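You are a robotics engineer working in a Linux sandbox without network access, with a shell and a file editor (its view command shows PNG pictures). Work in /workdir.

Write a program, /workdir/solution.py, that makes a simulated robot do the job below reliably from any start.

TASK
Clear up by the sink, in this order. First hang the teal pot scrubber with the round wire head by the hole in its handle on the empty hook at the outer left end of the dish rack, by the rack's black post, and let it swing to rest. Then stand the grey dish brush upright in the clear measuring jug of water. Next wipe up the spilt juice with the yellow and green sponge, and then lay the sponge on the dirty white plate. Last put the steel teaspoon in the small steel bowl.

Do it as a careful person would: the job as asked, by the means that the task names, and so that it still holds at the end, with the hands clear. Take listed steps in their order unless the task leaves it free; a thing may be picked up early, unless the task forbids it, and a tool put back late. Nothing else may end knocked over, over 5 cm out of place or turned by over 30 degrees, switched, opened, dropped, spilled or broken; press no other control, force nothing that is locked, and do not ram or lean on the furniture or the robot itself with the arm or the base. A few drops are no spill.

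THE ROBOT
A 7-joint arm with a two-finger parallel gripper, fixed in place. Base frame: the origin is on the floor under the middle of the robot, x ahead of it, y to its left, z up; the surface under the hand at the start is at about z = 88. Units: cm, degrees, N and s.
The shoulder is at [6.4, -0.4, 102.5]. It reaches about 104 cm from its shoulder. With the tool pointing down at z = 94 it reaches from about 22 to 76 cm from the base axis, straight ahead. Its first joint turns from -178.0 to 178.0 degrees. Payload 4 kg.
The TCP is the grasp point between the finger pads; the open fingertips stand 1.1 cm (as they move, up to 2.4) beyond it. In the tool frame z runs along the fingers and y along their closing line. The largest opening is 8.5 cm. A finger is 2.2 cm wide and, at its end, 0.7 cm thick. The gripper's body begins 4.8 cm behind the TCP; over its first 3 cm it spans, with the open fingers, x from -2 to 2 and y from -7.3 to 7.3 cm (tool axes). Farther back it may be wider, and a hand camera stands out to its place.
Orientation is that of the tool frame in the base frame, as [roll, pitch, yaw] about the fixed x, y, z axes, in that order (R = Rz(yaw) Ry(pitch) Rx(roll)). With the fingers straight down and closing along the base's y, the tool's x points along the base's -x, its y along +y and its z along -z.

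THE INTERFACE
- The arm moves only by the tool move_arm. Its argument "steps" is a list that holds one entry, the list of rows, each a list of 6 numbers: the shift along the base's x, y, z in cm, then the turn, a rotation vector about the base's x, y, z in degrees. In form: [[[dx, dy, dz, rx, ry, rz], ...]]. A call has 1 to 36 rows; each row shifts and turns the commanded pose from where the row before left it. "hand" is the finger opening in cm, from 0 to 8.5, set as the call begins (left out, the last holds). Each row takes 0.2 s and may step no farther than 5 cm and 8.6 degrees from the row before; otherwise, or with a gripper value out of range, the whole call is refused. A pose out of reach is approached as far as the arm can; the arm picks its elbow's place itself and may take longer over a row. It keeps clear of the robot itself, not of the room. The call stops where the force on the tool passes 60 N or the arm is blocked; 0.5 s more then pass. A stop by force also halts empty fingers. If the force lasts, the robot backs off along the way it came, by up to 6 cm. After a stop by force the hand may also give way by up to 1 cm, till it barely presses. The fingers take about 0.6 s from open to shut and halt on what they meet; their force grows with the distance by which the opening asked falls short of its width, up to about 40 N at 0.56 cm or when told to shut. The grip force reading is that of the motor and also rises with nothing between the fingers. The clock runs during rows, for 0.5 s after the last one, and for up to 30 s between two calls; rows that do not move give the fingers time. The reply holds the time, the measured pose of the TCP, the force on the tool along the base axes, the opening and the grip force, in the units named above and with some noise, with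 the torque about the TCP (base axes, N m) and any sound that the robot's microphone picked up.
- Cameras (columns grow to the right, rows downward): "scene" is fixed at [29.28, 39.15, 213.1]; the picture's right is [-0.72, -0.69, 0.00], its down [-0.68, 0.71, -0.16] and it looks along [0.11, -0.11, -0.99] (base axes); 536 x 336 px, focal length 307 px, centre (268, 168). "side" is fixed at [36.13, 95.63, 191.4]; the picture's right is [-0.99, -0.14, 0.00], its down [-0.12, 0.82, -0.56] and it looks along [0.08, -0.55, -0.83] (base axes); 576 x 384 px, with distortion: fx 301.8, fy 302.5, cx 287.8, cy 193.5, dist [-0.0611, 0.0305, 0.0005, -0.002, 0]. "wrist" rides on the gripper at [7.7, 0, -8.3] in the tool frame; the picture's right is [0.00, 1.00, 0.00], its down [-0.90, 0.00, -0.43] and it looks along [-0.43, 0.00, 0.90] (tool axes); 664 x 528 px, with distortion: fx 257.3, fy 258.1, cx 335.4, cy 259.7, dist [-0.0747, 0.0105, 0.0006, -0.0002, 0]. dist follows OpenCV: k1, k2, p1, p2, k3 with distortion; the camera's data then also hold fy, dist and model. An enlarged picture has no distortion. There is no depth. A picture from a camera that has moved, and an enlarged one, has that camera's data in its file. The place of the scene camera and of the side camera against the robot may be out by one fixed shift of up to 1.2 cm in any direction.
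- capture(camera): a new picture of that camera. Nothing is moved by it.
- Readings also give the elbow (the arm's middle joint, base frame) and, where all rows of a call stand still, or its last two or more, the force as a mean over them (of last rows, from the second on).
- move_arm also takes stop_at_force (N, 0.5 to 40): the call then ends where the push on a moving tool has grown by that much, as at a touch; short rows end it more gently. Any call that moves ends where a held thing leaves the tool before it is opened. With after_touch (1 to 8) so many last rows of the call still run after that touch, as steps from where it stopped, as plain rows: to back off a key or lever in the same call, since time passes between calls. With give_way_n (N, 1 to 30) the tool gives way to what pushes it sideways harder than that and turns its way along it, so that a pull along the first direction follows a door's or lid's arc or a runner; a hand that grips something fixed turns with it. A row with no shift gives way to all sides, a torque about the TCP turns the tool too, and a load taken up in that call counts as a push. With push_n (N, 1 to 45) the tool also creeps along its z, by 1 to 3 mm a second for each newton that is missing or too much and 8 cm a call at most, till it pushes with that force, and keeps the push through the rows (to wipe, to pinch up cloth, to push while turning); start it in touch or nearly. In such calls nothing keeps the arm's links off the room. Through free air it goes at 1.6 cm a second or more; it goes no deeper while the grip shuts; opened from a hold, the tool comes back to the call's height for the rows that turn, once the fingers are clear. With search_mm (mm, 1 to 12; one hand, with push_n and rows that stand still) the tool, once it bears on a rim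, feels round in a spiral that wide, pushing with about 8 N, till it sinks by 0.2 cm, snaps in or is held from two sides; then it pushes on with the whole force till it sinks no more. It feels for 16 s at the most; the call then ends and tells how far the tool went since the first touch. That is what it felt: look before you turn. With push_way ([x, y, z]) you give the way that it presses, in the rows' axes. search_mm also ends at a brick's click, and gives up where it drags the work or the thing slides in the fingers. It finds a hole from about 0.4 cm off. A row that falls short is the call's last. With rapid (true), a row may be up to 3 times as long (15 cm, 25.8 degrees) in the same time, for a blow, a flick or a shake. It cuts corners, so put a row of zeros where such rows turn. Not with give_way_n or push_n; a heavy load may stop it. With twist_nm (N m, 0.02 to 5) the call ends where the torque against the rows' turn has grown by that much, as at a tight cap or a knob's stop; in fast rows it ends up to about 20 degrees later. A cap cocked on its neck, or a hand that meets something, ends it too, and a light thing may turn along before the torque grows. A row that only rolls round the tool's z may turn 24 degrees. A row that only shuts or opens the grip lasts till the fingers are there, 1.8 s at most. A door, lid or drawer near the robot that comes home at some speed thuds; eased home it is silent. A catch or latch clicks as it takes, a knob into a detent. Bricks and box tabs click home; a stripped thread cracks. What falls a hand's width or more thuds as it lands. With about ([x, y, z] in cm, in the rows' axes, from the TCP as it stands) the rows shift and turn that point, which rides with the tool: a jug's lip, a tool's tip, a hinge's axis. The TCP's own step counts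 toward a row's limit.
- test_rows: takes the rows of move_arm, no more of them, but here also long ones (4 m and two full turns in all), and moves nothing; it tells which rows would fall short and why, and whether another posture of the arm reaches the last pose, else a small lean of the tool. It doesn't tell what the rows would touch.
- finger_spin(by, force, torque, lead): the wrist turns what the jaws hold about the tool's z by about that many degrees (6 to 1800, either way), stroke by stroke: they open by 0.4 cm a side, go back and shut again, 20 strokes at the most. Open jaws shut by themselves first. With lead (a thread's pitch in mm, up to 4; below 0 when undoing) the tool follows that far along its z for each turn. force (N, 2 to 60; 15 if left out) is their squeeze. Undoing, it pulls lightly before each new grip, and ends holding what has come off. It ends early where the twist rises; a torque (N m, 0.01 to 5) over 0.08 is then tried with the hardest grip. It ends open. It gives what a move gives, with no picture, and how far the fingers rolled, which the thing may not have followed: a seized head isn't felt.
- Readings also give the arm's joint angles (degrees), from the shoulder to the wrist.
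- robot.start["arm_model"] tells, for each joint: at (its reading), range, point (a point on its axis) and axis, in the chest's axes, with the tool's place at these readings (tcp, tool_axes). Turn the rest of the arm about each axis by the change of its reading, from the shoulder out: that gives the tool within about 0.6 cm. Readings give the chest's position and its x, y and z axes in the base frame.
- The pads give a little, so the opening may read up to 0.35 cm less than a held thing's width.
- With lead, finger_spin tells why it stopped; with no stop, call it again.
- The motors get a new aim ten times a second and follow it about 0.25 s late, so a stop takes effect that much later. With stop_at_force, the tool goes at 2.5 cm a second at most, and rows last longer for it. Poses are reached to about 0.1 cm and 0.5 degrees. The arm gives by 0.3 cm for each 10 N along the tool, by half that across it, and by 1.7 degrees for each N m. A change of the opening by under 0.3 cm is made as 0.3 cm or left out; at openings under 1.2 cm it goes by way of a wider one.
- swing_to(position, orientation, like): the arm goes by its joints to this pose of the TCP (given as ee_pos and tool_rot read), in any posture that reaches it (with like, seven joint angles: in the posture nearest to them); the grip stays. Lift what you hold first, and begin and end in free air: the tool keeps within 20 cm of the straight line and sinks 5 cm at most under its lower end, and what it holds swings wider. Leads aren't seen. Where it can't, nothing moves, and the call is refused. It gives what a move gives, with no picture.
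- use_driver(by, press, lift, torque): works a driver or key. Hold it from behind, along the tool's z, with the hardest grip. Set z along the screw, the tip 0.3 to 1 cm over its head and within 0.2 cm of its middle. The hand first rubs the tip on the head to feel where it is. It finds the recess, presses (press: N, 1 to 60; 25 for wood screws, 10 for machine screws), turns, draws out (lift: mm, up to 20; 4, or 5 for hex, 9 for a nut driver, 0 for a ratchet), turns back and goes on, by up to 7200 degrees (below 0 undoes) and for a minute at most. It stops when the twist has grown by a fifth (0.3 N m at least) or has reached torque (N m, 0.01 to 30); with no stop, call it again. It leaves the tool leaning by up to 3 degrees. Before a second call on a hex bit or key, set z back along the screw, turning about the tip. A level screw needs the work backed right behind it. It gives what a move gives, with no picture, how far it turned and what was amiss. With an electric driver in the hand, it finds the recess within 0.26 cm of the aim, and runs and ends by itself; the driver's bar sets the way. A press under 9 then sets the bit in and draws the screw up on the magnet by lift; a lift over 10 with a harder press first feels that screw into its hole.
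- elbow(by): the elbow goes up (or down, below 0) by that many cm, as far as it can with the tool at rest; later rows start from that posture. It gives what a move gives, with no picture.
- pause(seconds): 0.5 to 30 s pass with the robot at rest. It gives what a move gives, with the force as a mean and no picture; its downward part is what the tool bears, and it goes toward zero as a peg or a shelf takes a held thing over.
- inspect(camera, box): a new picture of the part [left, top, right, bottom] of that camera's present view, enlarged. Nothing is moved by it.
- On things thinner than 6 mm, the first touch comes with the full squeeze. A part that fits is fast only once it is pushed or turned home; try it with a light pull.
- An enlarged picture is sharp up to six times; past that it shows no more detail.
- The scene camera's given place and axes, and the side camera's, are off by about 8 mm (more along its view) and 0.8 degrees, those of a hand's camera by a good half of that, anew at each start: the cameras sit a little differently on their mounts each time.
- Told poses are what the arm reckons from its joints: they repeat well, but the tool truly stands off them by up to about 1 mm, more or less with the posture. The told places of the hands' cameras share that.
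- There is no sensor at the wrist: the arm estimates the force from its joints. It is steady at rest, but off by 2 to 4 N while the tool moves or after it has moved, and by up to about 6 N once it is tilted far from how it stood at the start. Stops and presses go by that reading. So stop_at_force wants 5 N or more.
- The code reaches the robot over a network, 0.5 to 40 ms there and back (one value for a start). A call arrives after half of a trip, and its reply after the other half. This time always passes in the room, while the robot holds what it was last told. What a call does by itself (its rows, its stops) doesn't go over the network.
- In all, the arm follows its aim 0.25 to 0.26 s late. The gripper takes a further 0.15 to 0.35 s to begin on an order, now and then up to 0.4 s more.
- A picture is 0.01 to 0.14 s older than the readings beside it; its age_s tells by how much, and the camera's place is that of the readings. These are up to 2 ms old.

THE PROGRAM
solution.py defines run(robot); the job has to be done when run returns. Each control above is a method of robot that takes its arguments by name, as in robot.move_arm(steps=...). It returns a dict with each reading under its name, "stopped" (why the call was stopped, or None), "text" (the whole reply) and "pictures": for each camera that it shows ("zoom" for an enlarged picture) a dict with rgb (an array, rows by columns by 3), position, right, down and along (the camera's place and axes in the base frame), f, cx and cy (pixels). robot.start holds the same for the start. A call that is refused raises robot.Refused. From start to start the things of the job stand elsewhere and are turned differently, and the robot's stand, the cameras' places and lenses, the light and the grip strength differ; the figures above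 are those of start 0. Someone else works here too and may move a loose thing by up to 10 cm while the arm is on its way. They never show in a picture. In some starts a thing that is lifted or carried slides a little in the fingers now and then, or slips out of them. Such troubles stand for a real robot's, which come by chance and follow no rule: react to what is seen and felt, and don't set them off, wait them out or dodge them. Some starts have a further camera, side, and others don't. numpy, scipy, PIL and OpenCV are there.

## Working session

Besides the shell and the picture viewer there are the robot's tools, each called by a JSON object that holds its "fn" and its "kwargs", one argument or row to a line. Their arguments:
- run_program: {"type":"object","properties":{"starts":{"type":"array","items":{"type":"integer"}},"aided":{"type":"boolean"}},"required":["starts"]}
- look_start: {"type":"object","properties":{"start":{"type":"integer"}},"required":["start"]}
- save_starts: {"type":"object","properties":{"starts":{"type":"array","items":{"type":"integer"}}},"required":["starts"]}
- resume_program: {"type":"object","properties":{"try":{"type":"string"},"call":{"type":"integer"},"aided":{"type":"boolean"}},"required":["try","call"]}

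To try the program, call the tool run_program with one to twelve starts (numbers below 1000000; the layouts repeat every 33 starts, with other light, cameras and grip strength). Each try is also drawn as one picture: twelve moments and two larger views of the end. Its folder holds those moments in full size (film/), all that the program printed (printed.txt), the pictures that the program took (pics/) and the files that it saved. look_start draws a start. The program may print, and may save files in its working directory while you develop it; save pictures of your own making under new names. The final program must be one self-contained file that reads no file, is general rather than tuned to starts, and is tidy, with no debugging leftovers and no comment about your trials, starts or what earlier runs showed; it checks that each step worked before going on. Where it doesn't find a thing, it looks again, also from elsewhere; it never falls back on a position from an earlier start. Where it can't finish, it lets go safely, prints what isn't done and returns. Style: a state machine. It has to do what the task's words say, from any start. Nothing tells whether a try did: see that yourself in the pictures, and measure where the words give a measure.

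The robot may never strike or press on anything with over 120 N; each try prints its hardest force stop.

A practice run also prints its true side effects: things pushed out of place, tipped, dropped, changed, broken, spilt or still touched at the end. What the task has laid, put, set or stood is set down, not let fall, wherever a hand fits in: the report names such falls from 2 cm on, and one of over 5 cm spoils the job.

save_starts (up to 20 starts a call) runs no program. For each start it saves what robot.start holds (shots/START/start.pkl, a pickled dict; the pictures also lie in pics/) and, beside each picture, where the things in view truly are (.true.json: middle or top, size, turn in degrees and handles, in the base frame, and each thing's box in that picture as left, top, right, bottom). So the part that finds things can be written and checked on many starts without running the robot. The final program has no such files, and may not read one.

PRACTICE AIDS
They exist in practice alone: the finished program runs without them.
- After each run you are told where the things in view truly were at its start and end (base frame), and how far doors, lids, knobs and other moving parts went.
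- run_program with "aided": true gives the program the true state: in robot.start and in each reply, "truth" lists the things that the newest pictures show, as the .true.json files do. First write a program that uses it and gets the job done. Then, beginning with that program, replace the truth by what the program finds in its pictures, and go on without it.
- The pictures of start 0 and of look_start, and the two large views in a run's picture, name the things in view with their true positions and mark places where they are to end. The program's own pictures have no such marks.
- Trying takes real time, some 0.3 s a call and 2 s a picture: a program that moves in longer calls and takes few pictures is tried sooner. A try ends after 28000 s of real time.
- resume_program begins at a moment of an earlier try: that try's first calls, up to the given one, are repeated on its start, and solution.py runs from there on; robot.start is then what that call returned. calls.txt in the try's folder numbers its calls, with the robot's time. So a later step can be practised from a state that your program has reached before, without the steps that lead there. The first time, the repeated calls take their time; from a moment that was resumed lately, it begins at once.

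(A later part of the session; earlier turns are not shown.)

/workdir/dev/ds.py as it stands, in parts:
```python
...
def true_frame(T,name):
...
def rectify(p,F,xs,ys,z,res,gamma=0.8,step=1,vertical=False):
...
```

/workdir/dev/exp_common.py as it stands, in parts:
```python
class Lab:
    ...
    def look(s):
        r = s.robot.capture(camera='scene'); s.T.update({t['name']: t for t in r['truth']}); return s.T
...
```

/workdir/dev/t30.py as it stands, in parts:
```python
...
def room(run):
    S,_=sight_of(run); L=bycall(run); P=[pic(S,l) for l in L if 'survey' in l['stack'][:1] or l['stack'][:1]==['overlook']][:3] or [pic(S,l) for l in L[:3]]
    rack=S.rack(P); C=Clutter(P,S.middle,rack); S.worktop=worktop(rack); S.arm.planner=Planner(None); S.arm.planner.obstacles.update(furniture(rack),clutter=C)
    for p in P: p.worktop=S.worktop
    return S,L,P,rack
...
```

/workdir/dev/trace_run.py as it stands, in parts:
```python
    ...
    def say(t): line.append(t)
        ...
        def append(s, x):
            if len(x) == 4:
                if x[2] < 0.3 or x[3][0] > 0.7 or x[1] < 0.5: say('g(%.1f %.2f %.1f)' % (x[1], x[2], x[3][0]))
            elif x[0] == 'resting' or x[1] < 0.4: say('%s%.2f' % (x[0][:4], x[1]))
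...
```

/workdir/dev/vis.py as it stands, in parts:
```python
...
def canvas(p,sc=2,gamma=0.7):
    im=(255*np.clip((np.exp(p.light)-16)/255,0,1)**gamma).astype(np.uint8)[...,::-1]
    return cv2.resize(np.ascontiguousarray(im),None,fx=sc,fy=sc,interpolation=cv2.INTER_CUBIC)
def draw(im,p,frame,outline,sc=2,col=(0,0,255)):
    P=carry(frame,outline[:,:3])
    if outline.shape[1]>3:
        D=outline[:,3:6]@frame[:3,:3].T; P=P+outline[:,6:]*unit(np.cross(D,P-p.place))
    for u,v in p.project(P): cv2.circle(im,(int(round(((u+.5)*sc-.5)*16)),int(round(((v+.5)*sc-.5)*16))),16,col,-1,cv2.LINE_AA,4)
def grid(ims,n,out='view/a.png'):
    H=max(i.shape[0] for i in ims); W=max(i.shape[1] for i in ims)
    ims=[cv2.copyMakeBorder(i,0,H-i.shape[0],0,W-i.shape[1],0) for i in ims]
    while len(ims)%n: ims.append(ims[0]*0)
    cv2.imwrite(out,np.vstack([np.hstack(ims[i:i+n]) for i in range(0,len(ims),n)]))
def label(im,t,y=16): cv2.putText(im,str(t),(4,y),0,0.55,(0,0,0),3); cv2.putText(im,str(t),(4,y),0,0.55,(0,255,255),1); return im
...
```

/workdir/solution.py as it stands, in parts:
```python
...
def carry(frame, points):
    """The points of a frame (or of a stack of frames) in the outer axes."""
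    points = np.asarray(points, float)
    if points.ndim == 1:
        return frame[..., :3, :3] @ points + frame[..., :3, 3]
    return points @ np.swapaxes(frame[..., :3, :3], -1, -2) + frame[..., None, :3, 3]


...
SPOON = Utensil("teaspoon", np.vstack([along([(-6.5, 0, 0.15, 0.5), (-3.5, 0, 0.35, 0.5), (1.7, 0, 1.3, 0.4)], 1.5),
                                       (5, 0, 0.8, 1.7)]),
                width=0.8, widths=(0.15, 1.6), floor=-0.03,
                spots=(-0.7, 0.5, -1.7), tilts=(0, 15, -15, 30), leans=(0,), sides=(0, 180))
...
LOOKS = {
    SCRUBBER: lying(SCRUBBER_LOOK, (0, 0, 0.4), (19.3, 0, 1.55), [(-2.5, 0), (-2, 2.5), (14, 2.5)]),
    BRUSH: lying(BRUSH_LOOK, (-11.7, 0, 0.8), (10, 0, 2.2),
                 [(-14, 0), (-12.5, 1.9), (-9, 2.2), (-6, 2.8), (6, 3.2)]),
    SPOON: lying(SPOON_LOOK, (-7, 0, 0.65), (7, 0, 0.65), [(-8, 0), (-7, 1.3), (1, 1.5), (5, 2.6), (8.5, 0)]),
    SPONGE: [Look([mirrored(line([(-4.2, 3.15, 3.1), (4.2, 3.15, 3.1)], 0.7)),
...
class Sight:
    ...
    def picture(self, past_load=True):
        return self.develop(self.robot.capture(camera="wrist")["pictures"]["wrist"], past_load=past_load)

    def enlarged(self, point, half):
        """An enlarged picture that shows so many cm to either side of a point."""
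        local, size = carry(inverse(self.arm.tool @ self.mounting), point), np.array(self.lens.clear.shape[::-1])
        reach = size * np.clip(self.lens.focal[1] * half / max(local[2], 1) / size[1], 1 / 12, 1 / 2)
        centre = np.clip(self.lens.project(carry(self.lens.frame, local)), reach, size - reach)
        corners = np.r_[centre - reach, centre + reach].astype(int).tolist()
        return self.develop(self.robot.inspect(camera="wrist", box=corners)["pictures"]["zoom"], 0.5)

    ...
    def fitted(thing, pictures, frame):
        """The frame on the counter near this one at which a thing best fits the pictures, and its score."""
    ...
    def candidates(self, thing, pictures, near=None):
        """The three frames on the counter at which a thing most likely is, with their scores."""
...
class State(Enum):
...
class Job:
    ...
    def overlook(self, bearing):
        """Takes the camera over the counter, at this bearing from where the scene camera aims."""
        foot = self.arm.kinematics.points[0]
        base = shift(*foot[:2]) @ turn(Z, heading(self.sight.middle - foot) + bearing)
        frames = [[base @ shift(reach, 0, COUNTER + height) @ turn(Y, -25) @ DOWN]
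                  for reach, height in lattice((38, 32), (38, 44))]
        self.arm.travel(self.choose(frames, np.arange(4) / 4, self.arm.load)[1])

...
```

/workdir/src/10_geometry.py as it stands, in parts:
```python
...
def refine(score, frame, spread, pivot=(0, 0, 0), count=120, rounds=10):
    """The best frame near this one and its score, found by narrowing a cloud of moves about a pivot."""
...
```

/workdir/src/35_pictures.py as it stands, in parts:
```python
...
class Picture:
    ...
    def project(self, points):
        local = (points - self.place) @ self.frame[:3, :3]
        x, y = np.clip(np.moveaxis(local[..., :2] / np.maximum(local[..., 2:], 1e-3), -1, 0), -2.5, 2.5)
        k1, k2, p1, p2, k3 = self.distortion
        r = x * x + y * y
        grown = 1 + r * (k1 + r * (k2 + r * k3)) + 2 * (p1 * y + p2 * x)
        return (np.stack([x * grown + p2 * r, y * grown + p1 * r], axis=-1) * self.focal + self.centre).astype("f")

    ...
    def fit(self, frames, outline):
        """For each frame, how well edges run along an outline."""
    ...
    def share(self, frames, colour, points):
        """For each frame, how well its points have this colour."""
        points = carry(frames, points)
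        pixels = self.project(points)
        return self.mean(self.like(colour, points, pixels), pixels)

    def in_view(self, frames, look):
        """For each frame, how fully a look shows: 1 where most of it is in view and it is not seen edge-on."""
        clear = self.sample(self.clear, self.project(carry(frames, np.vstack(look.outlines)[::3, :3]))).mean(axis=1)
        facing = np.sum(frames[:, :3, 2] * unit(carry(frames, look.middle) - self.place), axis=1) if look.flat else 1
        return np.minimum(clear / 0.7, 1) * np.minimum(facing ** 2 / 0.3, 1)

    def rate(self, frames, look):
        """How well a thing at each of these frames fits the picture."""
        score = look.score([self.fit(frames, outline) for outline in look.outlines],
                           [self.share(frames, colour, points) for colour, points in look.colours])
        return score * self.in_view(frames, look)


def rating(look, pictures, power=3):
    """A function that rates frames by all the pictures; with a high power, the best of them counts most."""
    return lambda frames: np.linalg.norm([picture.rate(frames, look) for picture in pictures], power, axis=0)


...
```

```bash
cd /workdir/dev; cat > exp4.py <<'EOF'

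def EXPERIMENT(job, known, say):
    def exp():
        thing = SPOON; look = LOOKS[thing][0]
        for bearing in (0, -30, 25):
            job.overlook(bearing)
            fits = job.sight.candidates(thing, [job.sight.picture()])
            for frame, score in fits:
                if score < 0.06: continue
                closer = job.sight.enlarged(carry(frame, look.middle), look.reach + 3)
                f2, s2 = job.sight.fitted(thing, [closer], frame)
                t = known.get('teaspoon')
                d = np.linalg.norm(f2[:2, 3] - t['centre'][:2]) if t else 99
                say('%s%.2f>%.2f' % ('T' if d < 1.5 else 'h' if d < 9 else 'f', score, s2))
            say('|')
        job.left = []
        return State.DONE
    job.find_hook = exp
EOF
cd /workdir; (cat src/*.py; cat dev/exp4.py; cat dev/trace_run.py) > solution.py; python -c "import solution"
```

```text
(no output)
```

{"fn": "run_program", "kwargs": {
  "starts": [25,29,30,12,18,58,62,63,45,51,91,95],
  "aided": true
}}

```text
start 25: the program ran to its end; ended at 38 s after 26 calls; force stops 0; side effects: sponge was laid on the spill, not wiped over it; picture: runs/029_start25/film.png
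truly, at the start (base frame, cm): pot scrubber middle [31.5, -7.1, 89.4], turned 0.0 degrees; can opener hook top [81.0, -17.0, 116.7], turned -90.0 degrees; dish brush middle [57.5, 22.2, 90.0], turned 1.0 degrees; sponge middle [50.0, 14.5, 89.6]; lunch plate middle [28.6, 32.7, 89.0], turned -103.0 degrees; teaspoon middle [21.2, 7.4, 88.7], turned -95.0 degrees; steel bowl middle [76.5, -30.0, 90.7], turned -90.0 degrees; plastic beaker middle [59.5, 4.6, 97.7], turned -90.0 degrees; plastic beaker middle [59.5, 4.6, 94.3], turned -90.0 degrees; sugar jar lid middle [66.7, 2.7, 98.1], turned -90.0 degrees; salt spoon middle [67.1, -4.3, 97.6], turned -115.0 degrees; salt jar lid middle [67.1, -4.3, 98.3], turned -90.0 degrees
truly, at the end (base frame, cm): pot scrubber middle [31.5, -7.1, 89.4], turned 0.0 degrees; can opener hook top [81.0, -17.0, 116.7], turned -90.0 degrees; dish brush middle [57.5, 22.2, 90.0], turned 1.0 degrees; sponge middle [50.0, 14.5, 89.6]; lunch plate middle [28.6, 32.7, 89.0], turned -103.0 degrees; teaspoon middle [21.2, 7.4, 88.7], turned -95.0 degrees; steel bowl middle [76.5, -30.0, 90.7], turned -90.0 degrees; plastic beaker middle [59.5, 4.6, 97.7], turned -90.0 degrees; plastic beaker middle [59.5, 4.6, 94.3], turned -90.0 degrees; sugar jar lid middle [66.7, 2.7, 98.1], turned -90.0 degrees
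SURVEY@0 teaspoon? FIND_HOOK@10 T0.18>0.18 h0.15>0.17 h0.08>0.09 | f0.12>0.11 f0.10>0.08 f0.09>0.10 | T0.17>0.19 h0.12>0.11 f0.08>0.06 | tilt 0 clock 37 cpu 14

start 29: the program ran to its end; ended at 37 s after 26 calls; force stops 0; side effects: sponge was laid on the spill, not wiped over it; picture: runs/029_start29/film.png
truly, at the start (base frame, cm): pot scrubber middle [31.5, -7.1, 89.4], turned 0.0 degrees; dish brush middle [57.5, 40.5, 90.0], turned 66.0 degrees; sponge middle [50.0, 14.5, 89.6]; lunch plate middle [30.5, 33.7, 89.0], turned 98.0 degrees; teaspoon middle [21.9, 1.1, 88.7], turned 110.0 degrees; steel bowl middle [76.5, -30.0, 90.7], turned -90.0 degrees; measuring jug middle [57.2, -19.8, 95.2], turned -105.0 degrees; plastic beaker middle [59.5, 4.6, 97.7], turned -90.0 degrees; salt spoon middle [67.1, -4.3, 97.6], turned -115.0 degrees; rice bowl middle [74.6, -26.9, 128.1], turned -66.0 degrees; salt jar lid middle [67.1, -4.3, 98.3], turned -90.0 degrees; patterned bowl middle [74.6, -30.9, 127.3], turned 94.0 degrees; plastic beaker middle [59.5, 4.6, 94.3], turned -90.0 degrees; sugar jar lid middle [66.7, 2.7, 98.1], turned -90.0 degrees
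truly, at the end (base frame, cm): pot scrubber middle [31.5, -7.1, 89.4], turned 0.0 degrees; dish brush middle [57.5, 40.5, 90.0], turned 66.0 degrees; sponge middle [50.0, 14.5, 89.6]; lunch plate middle [30.5, 33.7, 89.0], turned 98.0 degrees; teaspoon middle [21.9, 1.1, 88.7], turned 110.0 degrees; steel bowl middle [76.5, -30.0, 90.7], turned -90.0 degrees; plastic beaker middle [59.5, 4.6, 97.7], turned -90.0 degrees; plastic beaker middle [59.5, 4.6, 94.3], turned -90.0 degrees; sugar jar lid middle [66.7, 2.7, 98.1], turned -90.0 degrees
SURVEY@0 teaspoon? FIND_HOOK@10 T0.14>0.25 h0.12>0.09 f0.10>0.09 | h0.17>0.19 f0.14>0.12 f0.14>0.12 | T0.19>0.29 f0.10>0.09 f0.09>0.10 | tilt 0 clock 36 cpu 13

start 30: the program ran to its end; ended at 35 s after 25 calls; force stops 0; side effects: sponge was laid on the spill, not wiped over it; picture: runs/029_start30/film.png
truly, at the start (base frame, cm): pot scrubber middle [36.5, 7.9, 89.4], turned 0.0 degrees; can opener hook top [86.0, -2.0, 116.7], turned -90.0 degrees; dish brush middle [62.5, 37.2, 90.0], turned 1.0 degrees; sponge middle [55.0, 29.5, 89.6]; lunch plate middle [46.0, 53.0, 89.0], turned -82.0 degrees; teaspoon middle [25.4, 31.9, 88.7], turned -90.0 degrees; steel bowl middle [81.6, -15.0, 90.7], turned -90.0 degrees
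truly, at the end (base frame, cm): pot scrubber middle [36.5, 7.9, 89.4], turned 0.0 degrees; can opener hook top [86.0, -2.0, 116.7], turned -90.0 degrees; dish brush middle [62.5, 37.2, 90.0], turned 1.0 degrees; sponge middle [55.0, 29.5, 89.6]; lunch plate middle [46.0, 53.0, 89.0], turned -82.0 degrees; teaspoon middle [25.4, 31.9, 88.7], turned -90.0 degrees; steel bowl middle [81.6, -15.0, 90.7], turned -90.0 degrees; plastic beaker middle [64.5, 19.6, 97.7], turned -90.0 degrees; plastic beaker middle [64.5, 19.6, 94.3], turned -90.0 degrees
SURVEY@0 FIND_HOOK@9 f0.14>0.11 f0.13>0.10 f0.12>0.09 | f0.22>0.12 f0.22>0.15 f0.21>0.12 | T0.36>0.32 f0.21>0.23 f0.18>0.14 | tilt 0 clock 34 cpu 13

start 12: the program ran to its end; ended at 36 s after 25 calls; force stops 0; side effects: sponge was laid on the spill, not wiped over it; picture: runs/029_start12/film.png
truly, at the start (base frame, cm): pot scrubber middle [36.5, 12.9, 89.4], turned 0.0 degrees; can opener hook top [86.0, 3.0, 116.7], turned -90.0 degrees; dish brush middle [62.5, 42.2, 90.0], turned 1.0 degrees; sponge middle [53.2, 31.5, 89.6]; lunch plate middle [36.1, 58.9, 89.0], turned -12.0 degrees; teaspoon middle [27.1, 28.1, 88.7], turned -107.0 degrees; steel bowl middle [81.5, -10.0, 90.7], turned -90.0 degrees
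truly, at the end (base frame, cm): pot scrubber middle [36.5, 12.9, 89.4], turned 0.0 degrees; can opener hook top [86.0, 3.0, 116.7], turned -90.0 degrees; dish brush middle [62.5, 42.2, 90.0], turned 1.0 degrees; sponge middle [53.2, 31.5, 89.6]; lunch plate middle [36.1, 58.9, 89.0], turned -12.0 degrees; teaspoon middle [27.1, 28.1, 88.7], turned -107.0 degrees; steel bowl middle [81.5, -10.0, 90.7], turned -90.0 degrees; plastic beaker middle [64.5, 24.6, 97.7], turned -90.0 degrees
SURVEY@0 teaspoon? FIND_HOOK@9 f0.24>0.22 f0.10>0.08 f0.10>0.08 | f0.18>0.15 f0.17>0.15 f0.15>0.13 | T0.27>0.26 f0.24>0.27 h0.17>0.13 | tilt 0 clock 35 cpu 14

start 18: the program ran to its end; ended at 39 s after 27 calls; force stops 0; side effects: sponge was laid on the spill, not wiped over it; picture: runs/029_start18/film.png
truly, at the start (base frame, cm): pot scrubber middle [36.5, 17.9, 89.4], turned 0.0 degrees; can opener hook top [86.0, 8.0, 116.7], turned -90.0 degrees; dish brush middle [62.5, 47.2, 90.0], turned 1.0 degrees; sponge middle [55.0, 39.5, 89.6]; lunch plate middle [45.0, 67.3, 89.0], turned -92.0 degrees; teaspoon middle [29.3, 35.4, 88.7], turned 15.0 degrees; steel bowl middle [81.5, -5.0, 90.7], turned -90.0 degrees; measuring jug middle [52.7, 14.3, 95.2], turned 147.0 degrees; plastic beaker middle [64.5, 29.6, 97.7], turned -90.0 degrees; salt spoon middle [72.1, 20.7, 97.6], turned -115.0 degrees; plastic beaker middle [64.5, 29.6, 94.3], turned -90.0 degrees
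truly, at the end (base frame, cm): pot scrubber middle [36.5, 17.9, 89.4], turned 0.0 degrees; can opener hook top [86.0, 8.0, 116.7], turned -90.0 degrees; dish brush middle [62.5, 47.2, 90.0], turned 1.0 degrees; sponge middle [55.0, 39.5, 89.6]; lunch plate middle [45.0, 67.3, 89.0], turned -92.0 degrees; teaspoon middle [29.3, 35.4, 88.7], turned 15.0 degrees; steel bowl middle [81.5, -5.0, 90.7], turned -90.0 degrees; measuring jug middle [52.7, 14.3, 95.2], turned 147.0 degrees
truly, parts that move: tap spout turns from 0 (shut) to 35 (open) degrees: 0 at the start, 0 to 0 on the way, 0 at the end
SURVEY@0 FIND_HOOK@11 T0.30>0.37 f0.09>0.08 f0.08>0.08 | f0.18>0.11 f0.17>0.12 f0.15>0.11 | T0.22>0.32 f0.14>0.11 f0.12>0.10 | tilt 0 clock 37 cpu 14

start 58: the program ran to its end; ended at 37 s after 26 calls; force stops 0; side effects: sponge was laid on the spill, not wiped over it; picture: runs/029_start58/film.png
truly, at the start (base frame, cm): pot scrubber middle [31.5, -7.1, 89.4], turned 0.0 degrees; can opener hook top [81.0, -17.0, 116.7], turned -90.0 degrees; dish brush middle [57.5, 22.2, 90.0], turned 1.0 degrees; sponge middle [50.0, 14.5, 89.6]; lunch plate middle [28.6, 32.7, 89.0], turned -103.0 degrees; teaspoon middle [21.2, 7.4, 88.7], turned -95.0 degrees; steel bowl middle [76.5, -30.0, 90.7], turned -90.0 degrees; measuring jug middle [53.4, -25.9, 95.2], turned -105.0 degrees; patterned bowl middle [74.6, -30.9, 127.3], turned 94.0 degrees; rice bowl middle [74.6, -26.9, 128.1], turned -66.0 degrees; marbled dish middle [75.3, -36.8, 128.6], turned 96.0 degrees
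truly, at the end (base frame, cm): pot scrubber middle [31.5, -7.1, 89.4], turned 0.0 degrees; can opener hook top [81.0, -17.0, 116.7], turned -90.0 degrees; dish brush middle [57.5, 22.2, 90.0], turned 1.0 degrees; sponge middle [50.0, 14.5, 89.6]; lunch plate middle [28.6, 32.7, 89.0], turned -103.0 degrees; teaspoon middle [21.2, 7.4, 88.7], turned -95.0 degrees; steel bowl middle [76.5, -30.0, 90.7], turned -90.0 degrees; plastic beaker middle [59.5, 4.6, 97.7], turned -90.0 degrees; plastic beaker middle [59.5, 4.6, 94.3], turned -90.0 degrees; sugar jar lid middle [66.7, 2.7, 98.1], turned -90.0 degrees
SURVEY@0 teaspoon? FIND_HOOK@10 h0.18>0.14 h0.18>0.13 T0.15>0.17 | h0.17>0.13 f0.16>0.19 h0.13>0.12 | T0.18>0.15 h0.13>0.09 h0.13>0.12 | tilt 0 clock 36 cpu 14

start 62: the program ran to its end; ended at 37 s after 26 calls; force stops 0; side effects: sponge was laid on the spill, not wiped over it; picture: runs/029_start62/film.png
truly, at the start (base frame, cm): pot scrubber middle [31.5, -7.1, 89.4], turned 0.0 degrees; can opener hook top [81.0, -17.0, 116.7], turned -90.0 degrees; dish brush middle [57.5, 40.5, 90.0], turned 66.0 degrees; sponge middle [50.0, 14.5, 89.6]; lunch plate middle [30.5, 33.7, 89.0], turned 98.0 degrees; teaspoon middle [21.9, 1.1, 88.7], turned 110.0 degrees; steel bowl middle [76.5, -30.0, 90.7], turned -90.0 degrees; measuring jug middle [57.2, -19.8, 95.2], turned -105.0 degrees; rice bowl middle [74.6, -26.9, 128.1], turned -66.0 degrees
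truly, at the end (base frame, cm): pot scrubber middle [31.5, -7.1, 89.4], turned 0.0 degrees; can opener hook top [81.0, -17.0, 116.7], turned -90.0 degrees; dish brush middle [57.5, 40.5, 90.0], turned 66.0 degrees; sponge middle [50.0, 14.5, 89.6]; lunch plate middle [30.5, 33.7, 89.0], turned 98.0 degrees; teaspoon middle [21.9, 1.1, 88.7], turned 110.0 degrees; steel bowl middle [76.5, -30.0, 90.7], turned -90.0 degrees; plastic beaker middle [59.5, 4.6, 97.7], turned -90.0 degrees; plastic beaker middle [59.5, 4.6, 94.3], turned -90.0 degrees; sugar jar lid middle [66.7, 2.7, 98.1], turned -90.0 degrees
SURVEY@0 teaspoon? FIND_HOOK@10 T0.18>0.26 h0.14>0.18 f0.10>0.07 | h0.22>0.22 T0.18>0.30 f0.16>0.15 | T0.20>0.30 h0.15>0.16 h0.12>0.16 | tilt 0 clock 36 cpu 14

start 63: the program ran to its end; ended at 37 s after 26 calls; force stops 0; side effects: sponge was laid on the spill, not wiped over it; picture: runs/029_start63/film.png
truly, at the start (base frame, cm): pot scrubber middle [36.5, 7.9, 89.4], turned 0.0 degrees; can opener hook top [86.0, -2.0, 116.7], turned -90.0 degrees; dish brush middle [62.5, 37.2, 90.0], turned 1.0 degrees; sponge middle [55.0, 29.5, 89.6]; lunch plate middle [46.0, 53.0, 89.0], turned -82.0 degrees; teaspoon middle [25.4, 31.9, 88.7], turned -90.0 degrees; steel bowl middle [81.6, -15.0, 90.7], turned -90.0 degrees; measuring jug middle [57.3, -9.3, 95.2], turned 175.0 degrees
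truly, at the end (base frame, cm): pot scrubber middle [36.5, 7.9, 89.4], turned 0.0 degrees; can opener hook top [86.0, -2.0, 116.7], turned -90.0 degrees; dish brush middle [62.5, 37.2, 90.0], turned 1.0 degrees; sponge middle [55.0, 29.5, 89.6]; lunch plate middle [46.0, 53.0, 89.0], turned -82.0 degrees; teaspoon middle [25.4, 31.9, 88.7], turned -90.0 degrees; steel bowl middle [81.6, -15.0, 90.7], turned -90.0 degrees; plastic beaker middle [64.5, 19.6, 97.7], turned -90.0 degrees; plastic beaker middle [64.5, 19.6, 94.3], turned -90.0 degrees
SURVEY@0 plate!1.7,0 FIND_HOOK@10 f0.14>0.09 f0.11>0.10 f0.09>0.08 | f0.14>0.09 f0.14>0.10 f0.11>0.11 | T0.32>0.31 f0.21>0.23 f0.15>0.14 | tilt 0 clock 36 cpu 13

start 45: the program ran to its end; ended at 37 s after 26 calls; force stops 0; side effects: sponge was laid on the spill, not wiped over it; picture: runs/029_start45/film.png
truly, at the start (base frame, cm): pot scrubber middle [36.5, 12.9, 89.4], turned 0.0 degrees; can opener hook top [86.0, 3.0, 116.7], turned -90.0 degrees; dish brush middle [62.5, 42.2, 90.0], turned 1.0 degrees; sponge middle [53.2, 31.5, 89.6]; lunch plate middle [36.1, 58.9, 89.0], turned -12.0 degrees; teaspoon middle [27.1, 28.1, 88.7], turned -107.0 degrees; steel bowl middle [81.5, -10.0, 90.7], turned -90.0 degrees; measuring jug middle [57.2, 0.7, 95.2], turned -71.0 degrees; rice bowl middle [79.6, -6.9, 128.1], turned -66.0 degrees; salt spoon middle [72.1, 15.7, 97.6], turned -115.0 degrees; plastic beaker middle [64.5, 24.6, 97.7], turned -90.0 degrees; patterned bowl middle [79.6, -10.9, 127.3], turned 94.0 degrees; salt jar lid middle [72.1, 15.7, 98.3], turned -90.0 degrees
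truly, at the end (base frame, cm): pot scrubber middle [36.5, 12.9, 89.4], turned 0.0 degrees; can opener hook top [86.0, 3.0, 116.7], turned -90.0 degrees; dish brush middle [62.5, 42.2, 90.0], turned 1.0 degrees; sponge middle [53.2, 31.5, 89.6]; lunch plate middle [36.1, 58.9, 89.0], turned -12.0 degrees; teaspoon middle [27.1, 28.1, 88.7], turned -107.0 degrees; steel bowl middle [81.5, -10.0, 90.7], turned -90.0 degrees
SURVEY@0 FIND_HOOK@10 T0.32>0.28 f0.29>0.24 f0.20>0.15 | f0.32>0.23 f0.13>0.09 f0.11>0.08 | T0.31>0.32 f0.18>0.18 f0.16>0.12 | tilt 0 clock 36 cpu 13

start 51: the program ran to its end; ended at 36 s after 26 calls; force stops 0; side effects: sponge was laid on the spill, not wiped over it; picture: runs/029_start51/film.png
truly, at the start (base frame, cm): pot scrubber middle [36.5, 17.9, 89.4], turned 0.0 degrees; can opener hook top [86.0, 8.0, 116.7], turned -90.0 degrees; dish brush middle [62.5, 47.2, 90.0], turned 1.0 degrees; sponge middle [55.0, 39.5, 89.6]; lunch plate middle [45.0, 67.3, 89.0], turned -92.0 degrees; teaspoon middle [29.3, 35.4, 88.7], turned 15.0 degrees; steel bowl middle [81.5, -5.0, 90.7], turned -90.0 degrees
truly, at the end (base frame, cm): pot scrubber middle [36.5, 17.9, 89.4], turned 0.0 degrees; can opener hook top [86.0, 8.0, 116.7], turned -90.0 degrees; dish brush middle [62.5, 47.2, 90.0], turned 1.0 degrees; sponge middle [55.0, 39.5, 89.6]; lunch plate middle [45.0, 67.3, 89.0], turned -92.0 degrees; teaspoon middle [29.3, 35.4, 88.7], turned 15.0 degrees; steel bowl middle [81.5, -5.0, 90.7], turned -90.0 degrees; measuring jug middle [52.7, 14.3, 95.2], turned 147.0 degrees
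truly, parts that move: tap spout turns from 0 (shut) to 35 (open) degrees: 0 at the start, 0 to 0 on the way, 0 at the end
SURVEY@0 FIND_HOOK@10 T0.33>0.38 f0.09>0.08 f0.08>0.09 | f0.17>0.11 f0.17>0.14 f0.14>0.12 | T0.30>0.36 f0.11>0.10 f0.09>0.10 | tilt 0 clock 34 cpu 14

start 91: the program ran to its end; ended at 37 s after 27 calls; force stops 0; side effects: sponge was laid on the spill, not wiped over it; picture: runs/029_start91/film.png
truly, at the start (base frame, cm): pot scrubber middle [31.5, -7.1, 89.4], turned 0.0 degrees; can opener hook top [81.0, -17.0, 116.7], turned -90.0 degrees; dish brush middle [57.5, 22.2, 90.0], turned 1.0 degrees; sponge middle [50.0, 14.5, 89.6]; lunch plate middle [28.6, 32.7, 89.0], turned -103.0 degrees; teaspoon middle [21.2, 7.4, 88.7], turned -95.0 degrees; steel bowl middle [76.5, -30.0, 90.7], turned -90.0 degrees; plastic beaker middle [59.5, 4.6, 97.7], turned -90.0 degrees
truly, at the end (base frame, cm): pot scrubber middle [31.5, -7.1, 89.4], turned 0.0 degrees; can opener hook top [81.0, -17.0, 116.7], turned -90.0 degrees; dish brush middle [57.5, 22.2, 90.0], turned 1.0 degrees; sponge middle [50.0, 14.5, 89.6]; lunch plate middle [28.6, 32.7, 89.0], turned -103.0 degrees; teaspoon middle [21.2, 7.4, 88.7], turned -95.0 degrees; steel bowl middle [76.5, -30.0, 90.7], turned -90.0 degrees; plastic beaker middle [59.5, 4.6, 97.7], turned -90.0 degrees; plastic beaker middle [59.5, 4.6, 94.3], turned -90.0 degrees; sugar jar lid middle [66.7, 2.7, 98.1], turned -90.0 degrees; salt spoon middle [67.1, -4.3, 97.6], turned -115.0 degrees; salt jar lid middle [67.1, -4.3, 98.3], turned -90.0 degrees; sugar jar middle [66.7, 2.7, 93.2], turned -90.0 degrees
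SURVEY@0 teaspoon? FIND_HOOK@11 T0.19>0.21 h0.18>0.15 h0.18>0.17 | h0.23>0.17 f0.19>0.19 f0.18>0.19 | T0.20>0.19 f0.19>0.16 h0.14>0.16 | tilt 0 clock 36 cpu 14

start 95: the program ran to its end; ended at 37 s after 26 calls; force stops 0; side effects: sponge was laid on the spill, not wiped over it; picture: runs/029_start95/film.png
truly, at the start (base frame, cm): pot scrubber middle [31.5, -7.1, 89.4], turned 0.0 degrees; can opener hook top [81.0, -17.0, 116.7], turned -90.0 degrees; dish brush middle [57.5, 40.5, 90.0], turned 66.0 degrees; sponge middle [50.0, 14.5, 89.6]; lunch plate middle [30.5, 33.7, 89.0], turned 98.0 degrees; teaspoon middle [21.9, 1.1, 88.7], turned 110.0 degrees; steel bowl middle [76.5, -30.0, 90.7], turned -90.0 degrees; plastic beaker middle [59.5, 4.6, 97.7], turned -90.0 degrees
truly, at the end (base frame, cm): pot scrubber middle [31.5, -7.1, 89.4], turned 0.0 degrees; can opener hook top [81.0, -17.0, 116.7], turned -90.0 degrees; dish brush middle [57.5, 40.5, 90.0], turned 66.0 degrees; sponge middle [50.0, 14.5, 89.6]; lunch plate middle [30.5, 33.7, 89.0], turned 98.0 degrees; teaspoon middle [21.9, 1.1, 88.7], turned 110.0 degrees; steel bowl middle [76.5, -30.0, 90.7], turned -90.0 degrees; plastic beaker middle [59.5, 4.6, 97.7], turned -90.0 degrees; plastic beaker middle [59.5, 4.6, 94.3], turned -90.0 degrees; sugar jar lid middle [66.7, 2.7, 98.1], turned -90.0 degrees; salt spoon middle [67.1, -4.3, 97.6], turned -115.0 degrees; salt jar lid middle [67.1, -4.3, 98.3], turned -90.0 degrees; sugar jar middle [66.7, 2.7, 93.2], turned -90.0 degrees
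SURVEY@0 brush!1.2,1 teaspoon? FIND_HOOK@10 f0.13>0.14 f0.10>0.10 f0.09>0.08 | f0.13>0.14 f0.13>0.08 f0.10>0.09 | f0.12>0.11 f0.10>0.10 f0.08>0.11 | tilt 0 clock 36 cpu 14
```

```bash
cd /workdir/dev; cat v.py vis.py t22.py; ls ../runs/029_start25/pics | head -40
```

```text
# v.py scale cols run:call[-call] ...   pictures by the number of the robot call
from ds import *
ims=[]
def bycall(run):
    L=entries(run); C=[int(x.split()[0]) for x in open(f'runs/{run}/calls.txt') if x.split()[-1] in('capture','inspect')]
    for l,c in zip(L,C): l['n']=c
    return L
if __name__=='__main__':
  for a in sys.argv[3:]:
    r,c=a.split(':'); run=r if '_' in r else sorted(glob.glob(f'runs/*_start{r}'))[-1][5:]; c=[int(x) for x in c.split('-')]
    for l in bycall(run):
        if c[0]<=l['n']<=c[-1]:
            im=cv2.imread(l['file']); im=cv2.resize(im,None,fx=float(sys.argv[1]),fy=float(sys.argv[1]),interpolation=cv2.INTER_AREA)
            ims.append(label(im,f"{run[9:]}:{l['n']} {'<'.join(x for x in l['stack'][:3] if x not in('g','held'))}"))
  grid(ims,int(sys.argv[2]))
import sys,glob,json,pickle,os
sys.path.insert(0,'/workdir/dev')
os.chdir('/workdir')
_src=''.join(open(f).read() for f in sorted(glob.glob('src/*.py')))
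exec(compile(_src,'all','exec'),globals())
def data(f):
    f=f.replace('.png','').replace('.json','')
    c=json.load(open(f+'.json')); c={k:(np.array(v) if isinstance(v,list) else v) for k,v in c.items()}
    c['rgb']=cv2.imread(f+'.png')[...,::-1].copy(); return c
def shot(s): return data(glob.glob(f'shots/{s}/pics/*wrist.png')[0])
def canvas(p,sc=2,gamma=0.7):
    im=(255*np.clip((np.exp(p.light)-16)/255,0,1)**gamma).astype(np.uint8)[...,::-1]
    return cv2.resize(np.ascontiguousarray(im),None,fx=sc,fy=sc,interpolation=cv2.INTER_CUBIC)
def draw(im,p,frame,outline,sc=2,col=(0,0,255)):
    P=carry(frame,outline[:,:3])
    if outline.shape[1]>3:
        D=outline[:,3:6]@frame[:3,:3].T; P=P+outline[:,6:]*unit(np.cross(D,P-p.place))
    for u,v in p.project(P): cv2.circle(im,(int(round(((u+.5)*sc-.5)*16)),int(round(((v+.5)*sc-.5)*16))),16,col,-1,cv2.LINE_AA,4)
def grid(ims,n,out='view/a.png'):
    H=max(i.shape[0] for i in ims); W=max(i.shape[1] for i in ims)
    ims=[cv2.copyMakeBorder(i,0,H-i.shape[0],0,W-i.shape[1],0) for i in ims]
    while len(ims)%n: ims.append(ims[0]*0)
    cv2.imwrite(out,np.vstack([np.hstack(ims[i:i+n]) for i in range(0,len(ims),n)]))
def label(im,t,y=16): cv2.putText(im,str(t),(4,y),0,0.55,(0,0,0),3); cv2.putText(im,str(t),(4,y),0,0.55,(0,255,255),1); return im
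def shifts(rows):
    F=np.tile(np.eye(4),(len(rows),1,1)); F[:,:3,3]=rows[:,:3]; return F
from v import *
run=sys.argv[1]; thing=THINGS[sys.argv[2]]; a,b=map(int,sys.argv[3:5])
S,_=sight_of(run); L=bycall(run)
for l in L:
    if a<=l['n']<=b:
        p=pic(S,l); T=true_frame(l['known'],thing.name)
        f,s=S.fitted(thing,[p],T); look=LOOKS[thing][0]
        print(l['n'],l['kind'],err(f,T),round(s,2),'alone %.2f'%p.rate(f[None],look.alone)[0],np.array([p.fit(f[None],o)[0] for o in look.outlines]),np.array([p.share(f[None],c,q)[0] for c,q in look.colours]))
000_scene.json
000_scene.png
000_side.json
000_side.png
000_wrist.json
000_wrist.png
008_wrist.json
008_wrist.png
010_wrist.json
010_wrist.png
012_wrist.json
012_wrist.png
015_wrist.json
015_wrist.png
016_zoom.json
016_zoom.png
017_zoom.json
017_zoom.png
018_zoom.json
018_zoom.png
020_wrist.json
020_wrist.png
021_zoom.json
021_zoom.png
022_zoom.json
022_zoom.png
023_zoom.json
023_zoom.png
027_wrist.json
027_wrist.png
028_zoom.json
028_zoom.png
029_zoom.json
029_zoom.png
030_zoom.json
030_zoom.png
```

```bash
cd /workdir/dev; export OMP_NUM_THREADS=1 OPENBLAS_NUM_THREADS=1; cat > t31.py <<'EOF'
# zoom pictures that show the true spoon, rectified, with score parts
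from t30 import *
ims=[]
for run in sys.argv[1:]:
    S,L,P,rack=room(run); K={}
    for l in L: K.update(l['known'])
    T=true_frame(K,'teaspoon'); look=LOOKS[SPOON][0]; n=0
    for l in L:
        p=pic(S,l)
        if p.in_view(T[None],look)[0]<0.9 or l['kind']!='zoom' or n>1: continue
        n+=1
        f,s=refine(rating(look.alone,[p]),T,(.3,.3,0,0,0,2))
        print(run[4:],l['n'],l['kind'],err(f,T),'%.2f'%p.rate(f[None],look)[0],'alone %.2f'%s,np.array([p.fit(f[None],o)[0] for o in look.outlines]),np.array([p.share(f[None],c,q)[0] for c,q in look.colours]))
        im=rectify(p,f,(-10,10),(-4.5,4.5),0.6,0.04,1,100); ims.append(label(im,run[4:]+' %.2f'%s))
grid(ims,3)
EOF
python t31.py 029_start25 029_start58 029_start91 029_start29 029_start12 029_start30 029_start62; python t22.py 029_start95 spoon 0 30
```

```text
start25 13 zoom [-0.16  0.33  3.54] 0.16 alone 0.31 [0.49 0.66 0.4 ] [0.7  0.67 0.7  0.59]
start25 14 zoom [-0.15  0.33  3.46] 0.25 alone 0.32 [0.48 0.65 0.42] [0.71 0.68 0.86 0.84]
start58 13 zoom [-0.08  0.5   3.5 ] 0.17 alone 0.32 [0.47 0.62 0.42] [0.74 0.68 0.7  0.64]
start58 14 zoom [-0.08  0.5   3.49] 0.15 alone 0.32 [0.47 0.65 0.41] [0.74 0.68 0.63 0.57]
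start91 14 zoom [0.47 0.39 0.94] 0.20 alone 0.27 [0.36 0.66 0.36] [0.63 0.72 0.9  0.74]
start91 15 zoom [0.19 0.21 1.62] 0.21 alone 0.27 [0.51 0.73 0.38] [0.56 0.64 0.9  0.84]
start29 13 zoom [-0.18 -0.78 -2.14] 0.25 alone 0.37 [0.53 0.46 0.47] [0.84 0.75 0.81 0.75]
start29 14 zoom [-0.21 -0.73 -3.05] 0.25 alone 0.37 [0.62 0.45 0.46] [0.8  0.74 0.8  0.77]
start12 23 zoom [ 0.04 -0.07  2.81] 0.27 alone 0.35 [0.53 0.55 0.48] [0.78 0.69 0.89 0.78]
start12 25 zoom [-0.01 -0.1   3.96] 0.24 alone 0.35 [0.6  0.61 0.47] [0.71 0.7  0.86 0.72]
start30 23 zoom [-0.21  0.82  1.15] 0.32 alone 0.37 [0.39 0.6  0.58] [0.7  0.82 0.92 0.9 ]
start30 24 zoom [-0.23  0.83  1.14] 0.31 alone 0.37 [0.43 0.6  0.56] [0.68 0.82 0.9  0.9 ]
start62 13 zoom [ 0.19 -0.51 -0.88] 0.27 alone 0.37 [0.6  0.61 0.35] [0.83 0.71 0.83 0.81]
start62 14 zoom [ 0.2  -0.52 -0.68] 0.26 alone 0.36 [0.58 0.62 0.34] [0.84 0.69 0.84 0.78]
5 wrist [ 0.16 -0.44  0.57] 0.15 alone 0.24 [0.47 0.41 0.36] [0.7  0.61 0.75 0.71]
7 wrist [-1.44 -0.52  5.55] 0.08 alone 0.09 [0.24 0.29 0.43] [0.43 0.31 0.67 0.73]
10 wrist [-0.45 -0.89 -4.75] 0.07 alone 0.09 [0.51 0.25 0.25] [0.67 0.25 0.84 0.81]
12 wrist [ 0.23 -0.48  0.82] 0.16 alone 0.31 [0.3  0.64 0.6 ] [0.61 0.78 0.61 0.71]
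13 zoom [-0. -0.  0.] 0.0 alone 0.00 [0.25 0.25 0.25] [0.25 0.25 0.25 0.25]
14 zoom [-0. -0.  0.] 0.0 alone 0.00 [0.25 0.25 0.25] [0.25 0.25 0.25 0.25]
15 zoom [-0. -0.  0.] 0.0 alone 0.00 [0.25 0.25 0.25] [0.25 0.25 0.25 0.25]
17 wrist [ 0.2  -0.34  2.54] 0.06 alone 0.08 [0.43 0.25 0.25] [0.66 0.25 0.8  0.76]
18 zoom [-0. -0.  0.] 0.0 alone 0.00 [0.25 0.25 0.25] [0.25 0.25 0.25 0.25]
19 zoom [-0. -0.  0.] 0.0 alone 0.00 [0.25 0.25 0.25] [0.25 0.25 0.25 0.25]
20 zoom [-0. -0.  0.] 0.0 alone 0.00 [0.25 0.25 0.25] [0.25 0.25 0.25 0.25]
23 wrist [-0.02 -0.49  3.8 ] 0.13 alone 0.13 [0.45 0.15 0.24] [0.56 0.56 0.75 0.74]
24 zoom [-0. -0.  0.] 0.0 alone 0.00 [0.25 0.25 0.25] [0.25 0.25 0.25 0.25]
25 zoom [-0. -0.  0.] 0.0 alone 0.00 [0.25 0.25 0.25] [0.25 0.25 0.25 0.25]
26 zoom [-0. -0.  0.] 0.0 alone 0.00 [0.25 0.25 0.25] [0.25 0.25 0.25 0.25]
```

View /workdir/view/a.png

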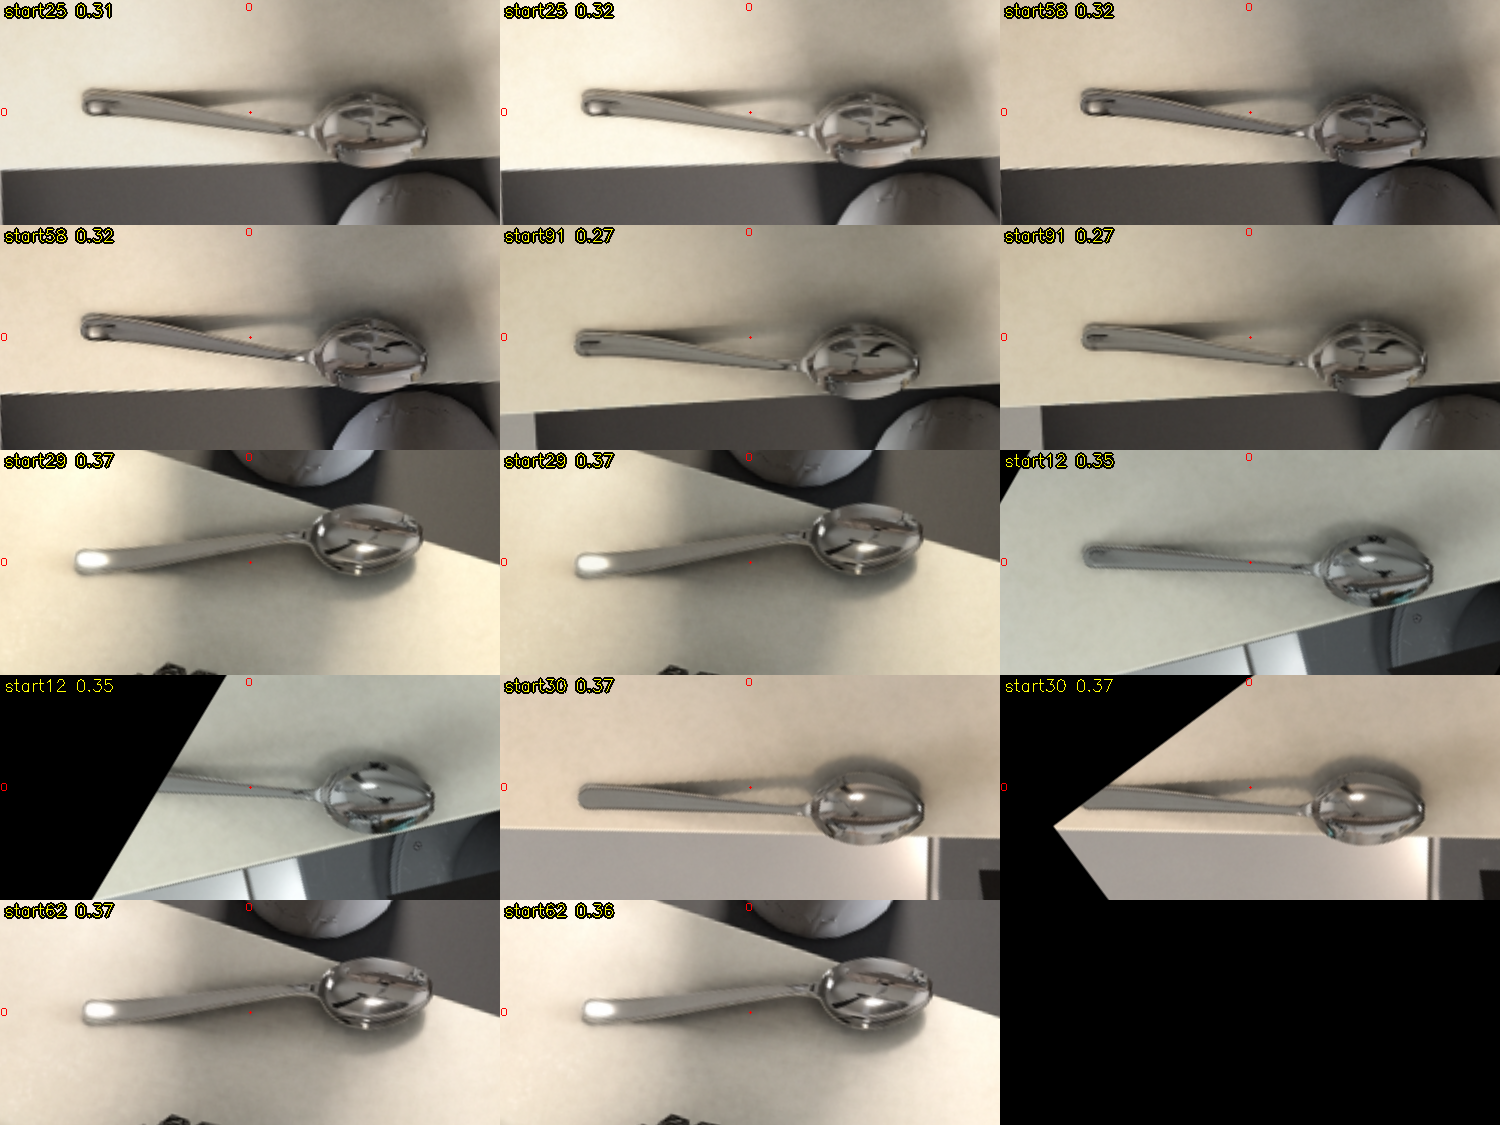

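```bash
cd /workdir/dev; export OMP_NUM_THREADS=1 OPENBLAS_NUM_THREADS=1; cat > t32.py <<'EOF'
from t30 import *
ims=[]
for a in sys.argv[1:]:
    run,n=a.split(':')
    S,L,P,rack=room(run); K={}
    for l in L: K.update(l['known'])
    T=true_frame(K,'teaspoon'); look=LOOKS[SPOON][0]
    l=[l for l in L if l['n']==int(n)][0]; p=pic(S,l)
    f,s=refine(rating(look.alone,[p]),T,(.3,.3,0,0,0,2))
    im=canvas(p,3,1)
    e=p.edges; ang=(np.arctan2(e[...,1],e[...,0])/2/np.pi*180%180).astype(np.uint8); mag=np.clip(np.linalg.norm(e,axis=2)*230,0,255).astype(np.uint8)
    im2=cv2.resize(cv2.cvtColor(np.dstack([ang,ang*0+200,mag]),cv2.COLOR_HSV2BGR),None,fx=3,fy=3,interpolation=cv2.INTER_NEAREST)
    for i in (im,im2):
        for o in look.outlines: draw(i,p,f,o,3,(0,0,255) if i is im else (255,255,255))
        u=p.project(carry(f,np.vstack(look.outlines)[:,:3]))*3; lo=np.maximum(u.min(0)-40,0).astype(int); hi=(u.max(0)+40).astype(int)
        c=i[lo[1]:hi[1],lo[0]:hi[0]]; ims.append(c if c.shape[1]>c.shape[0] else np.ascontiguousarray(np.rot90(c)))
grid(ims,2)
EOF
python t32.py 029_start25:13 029_start91:14 029_start29:13 029_start30:23
```

```text
(no output)
```

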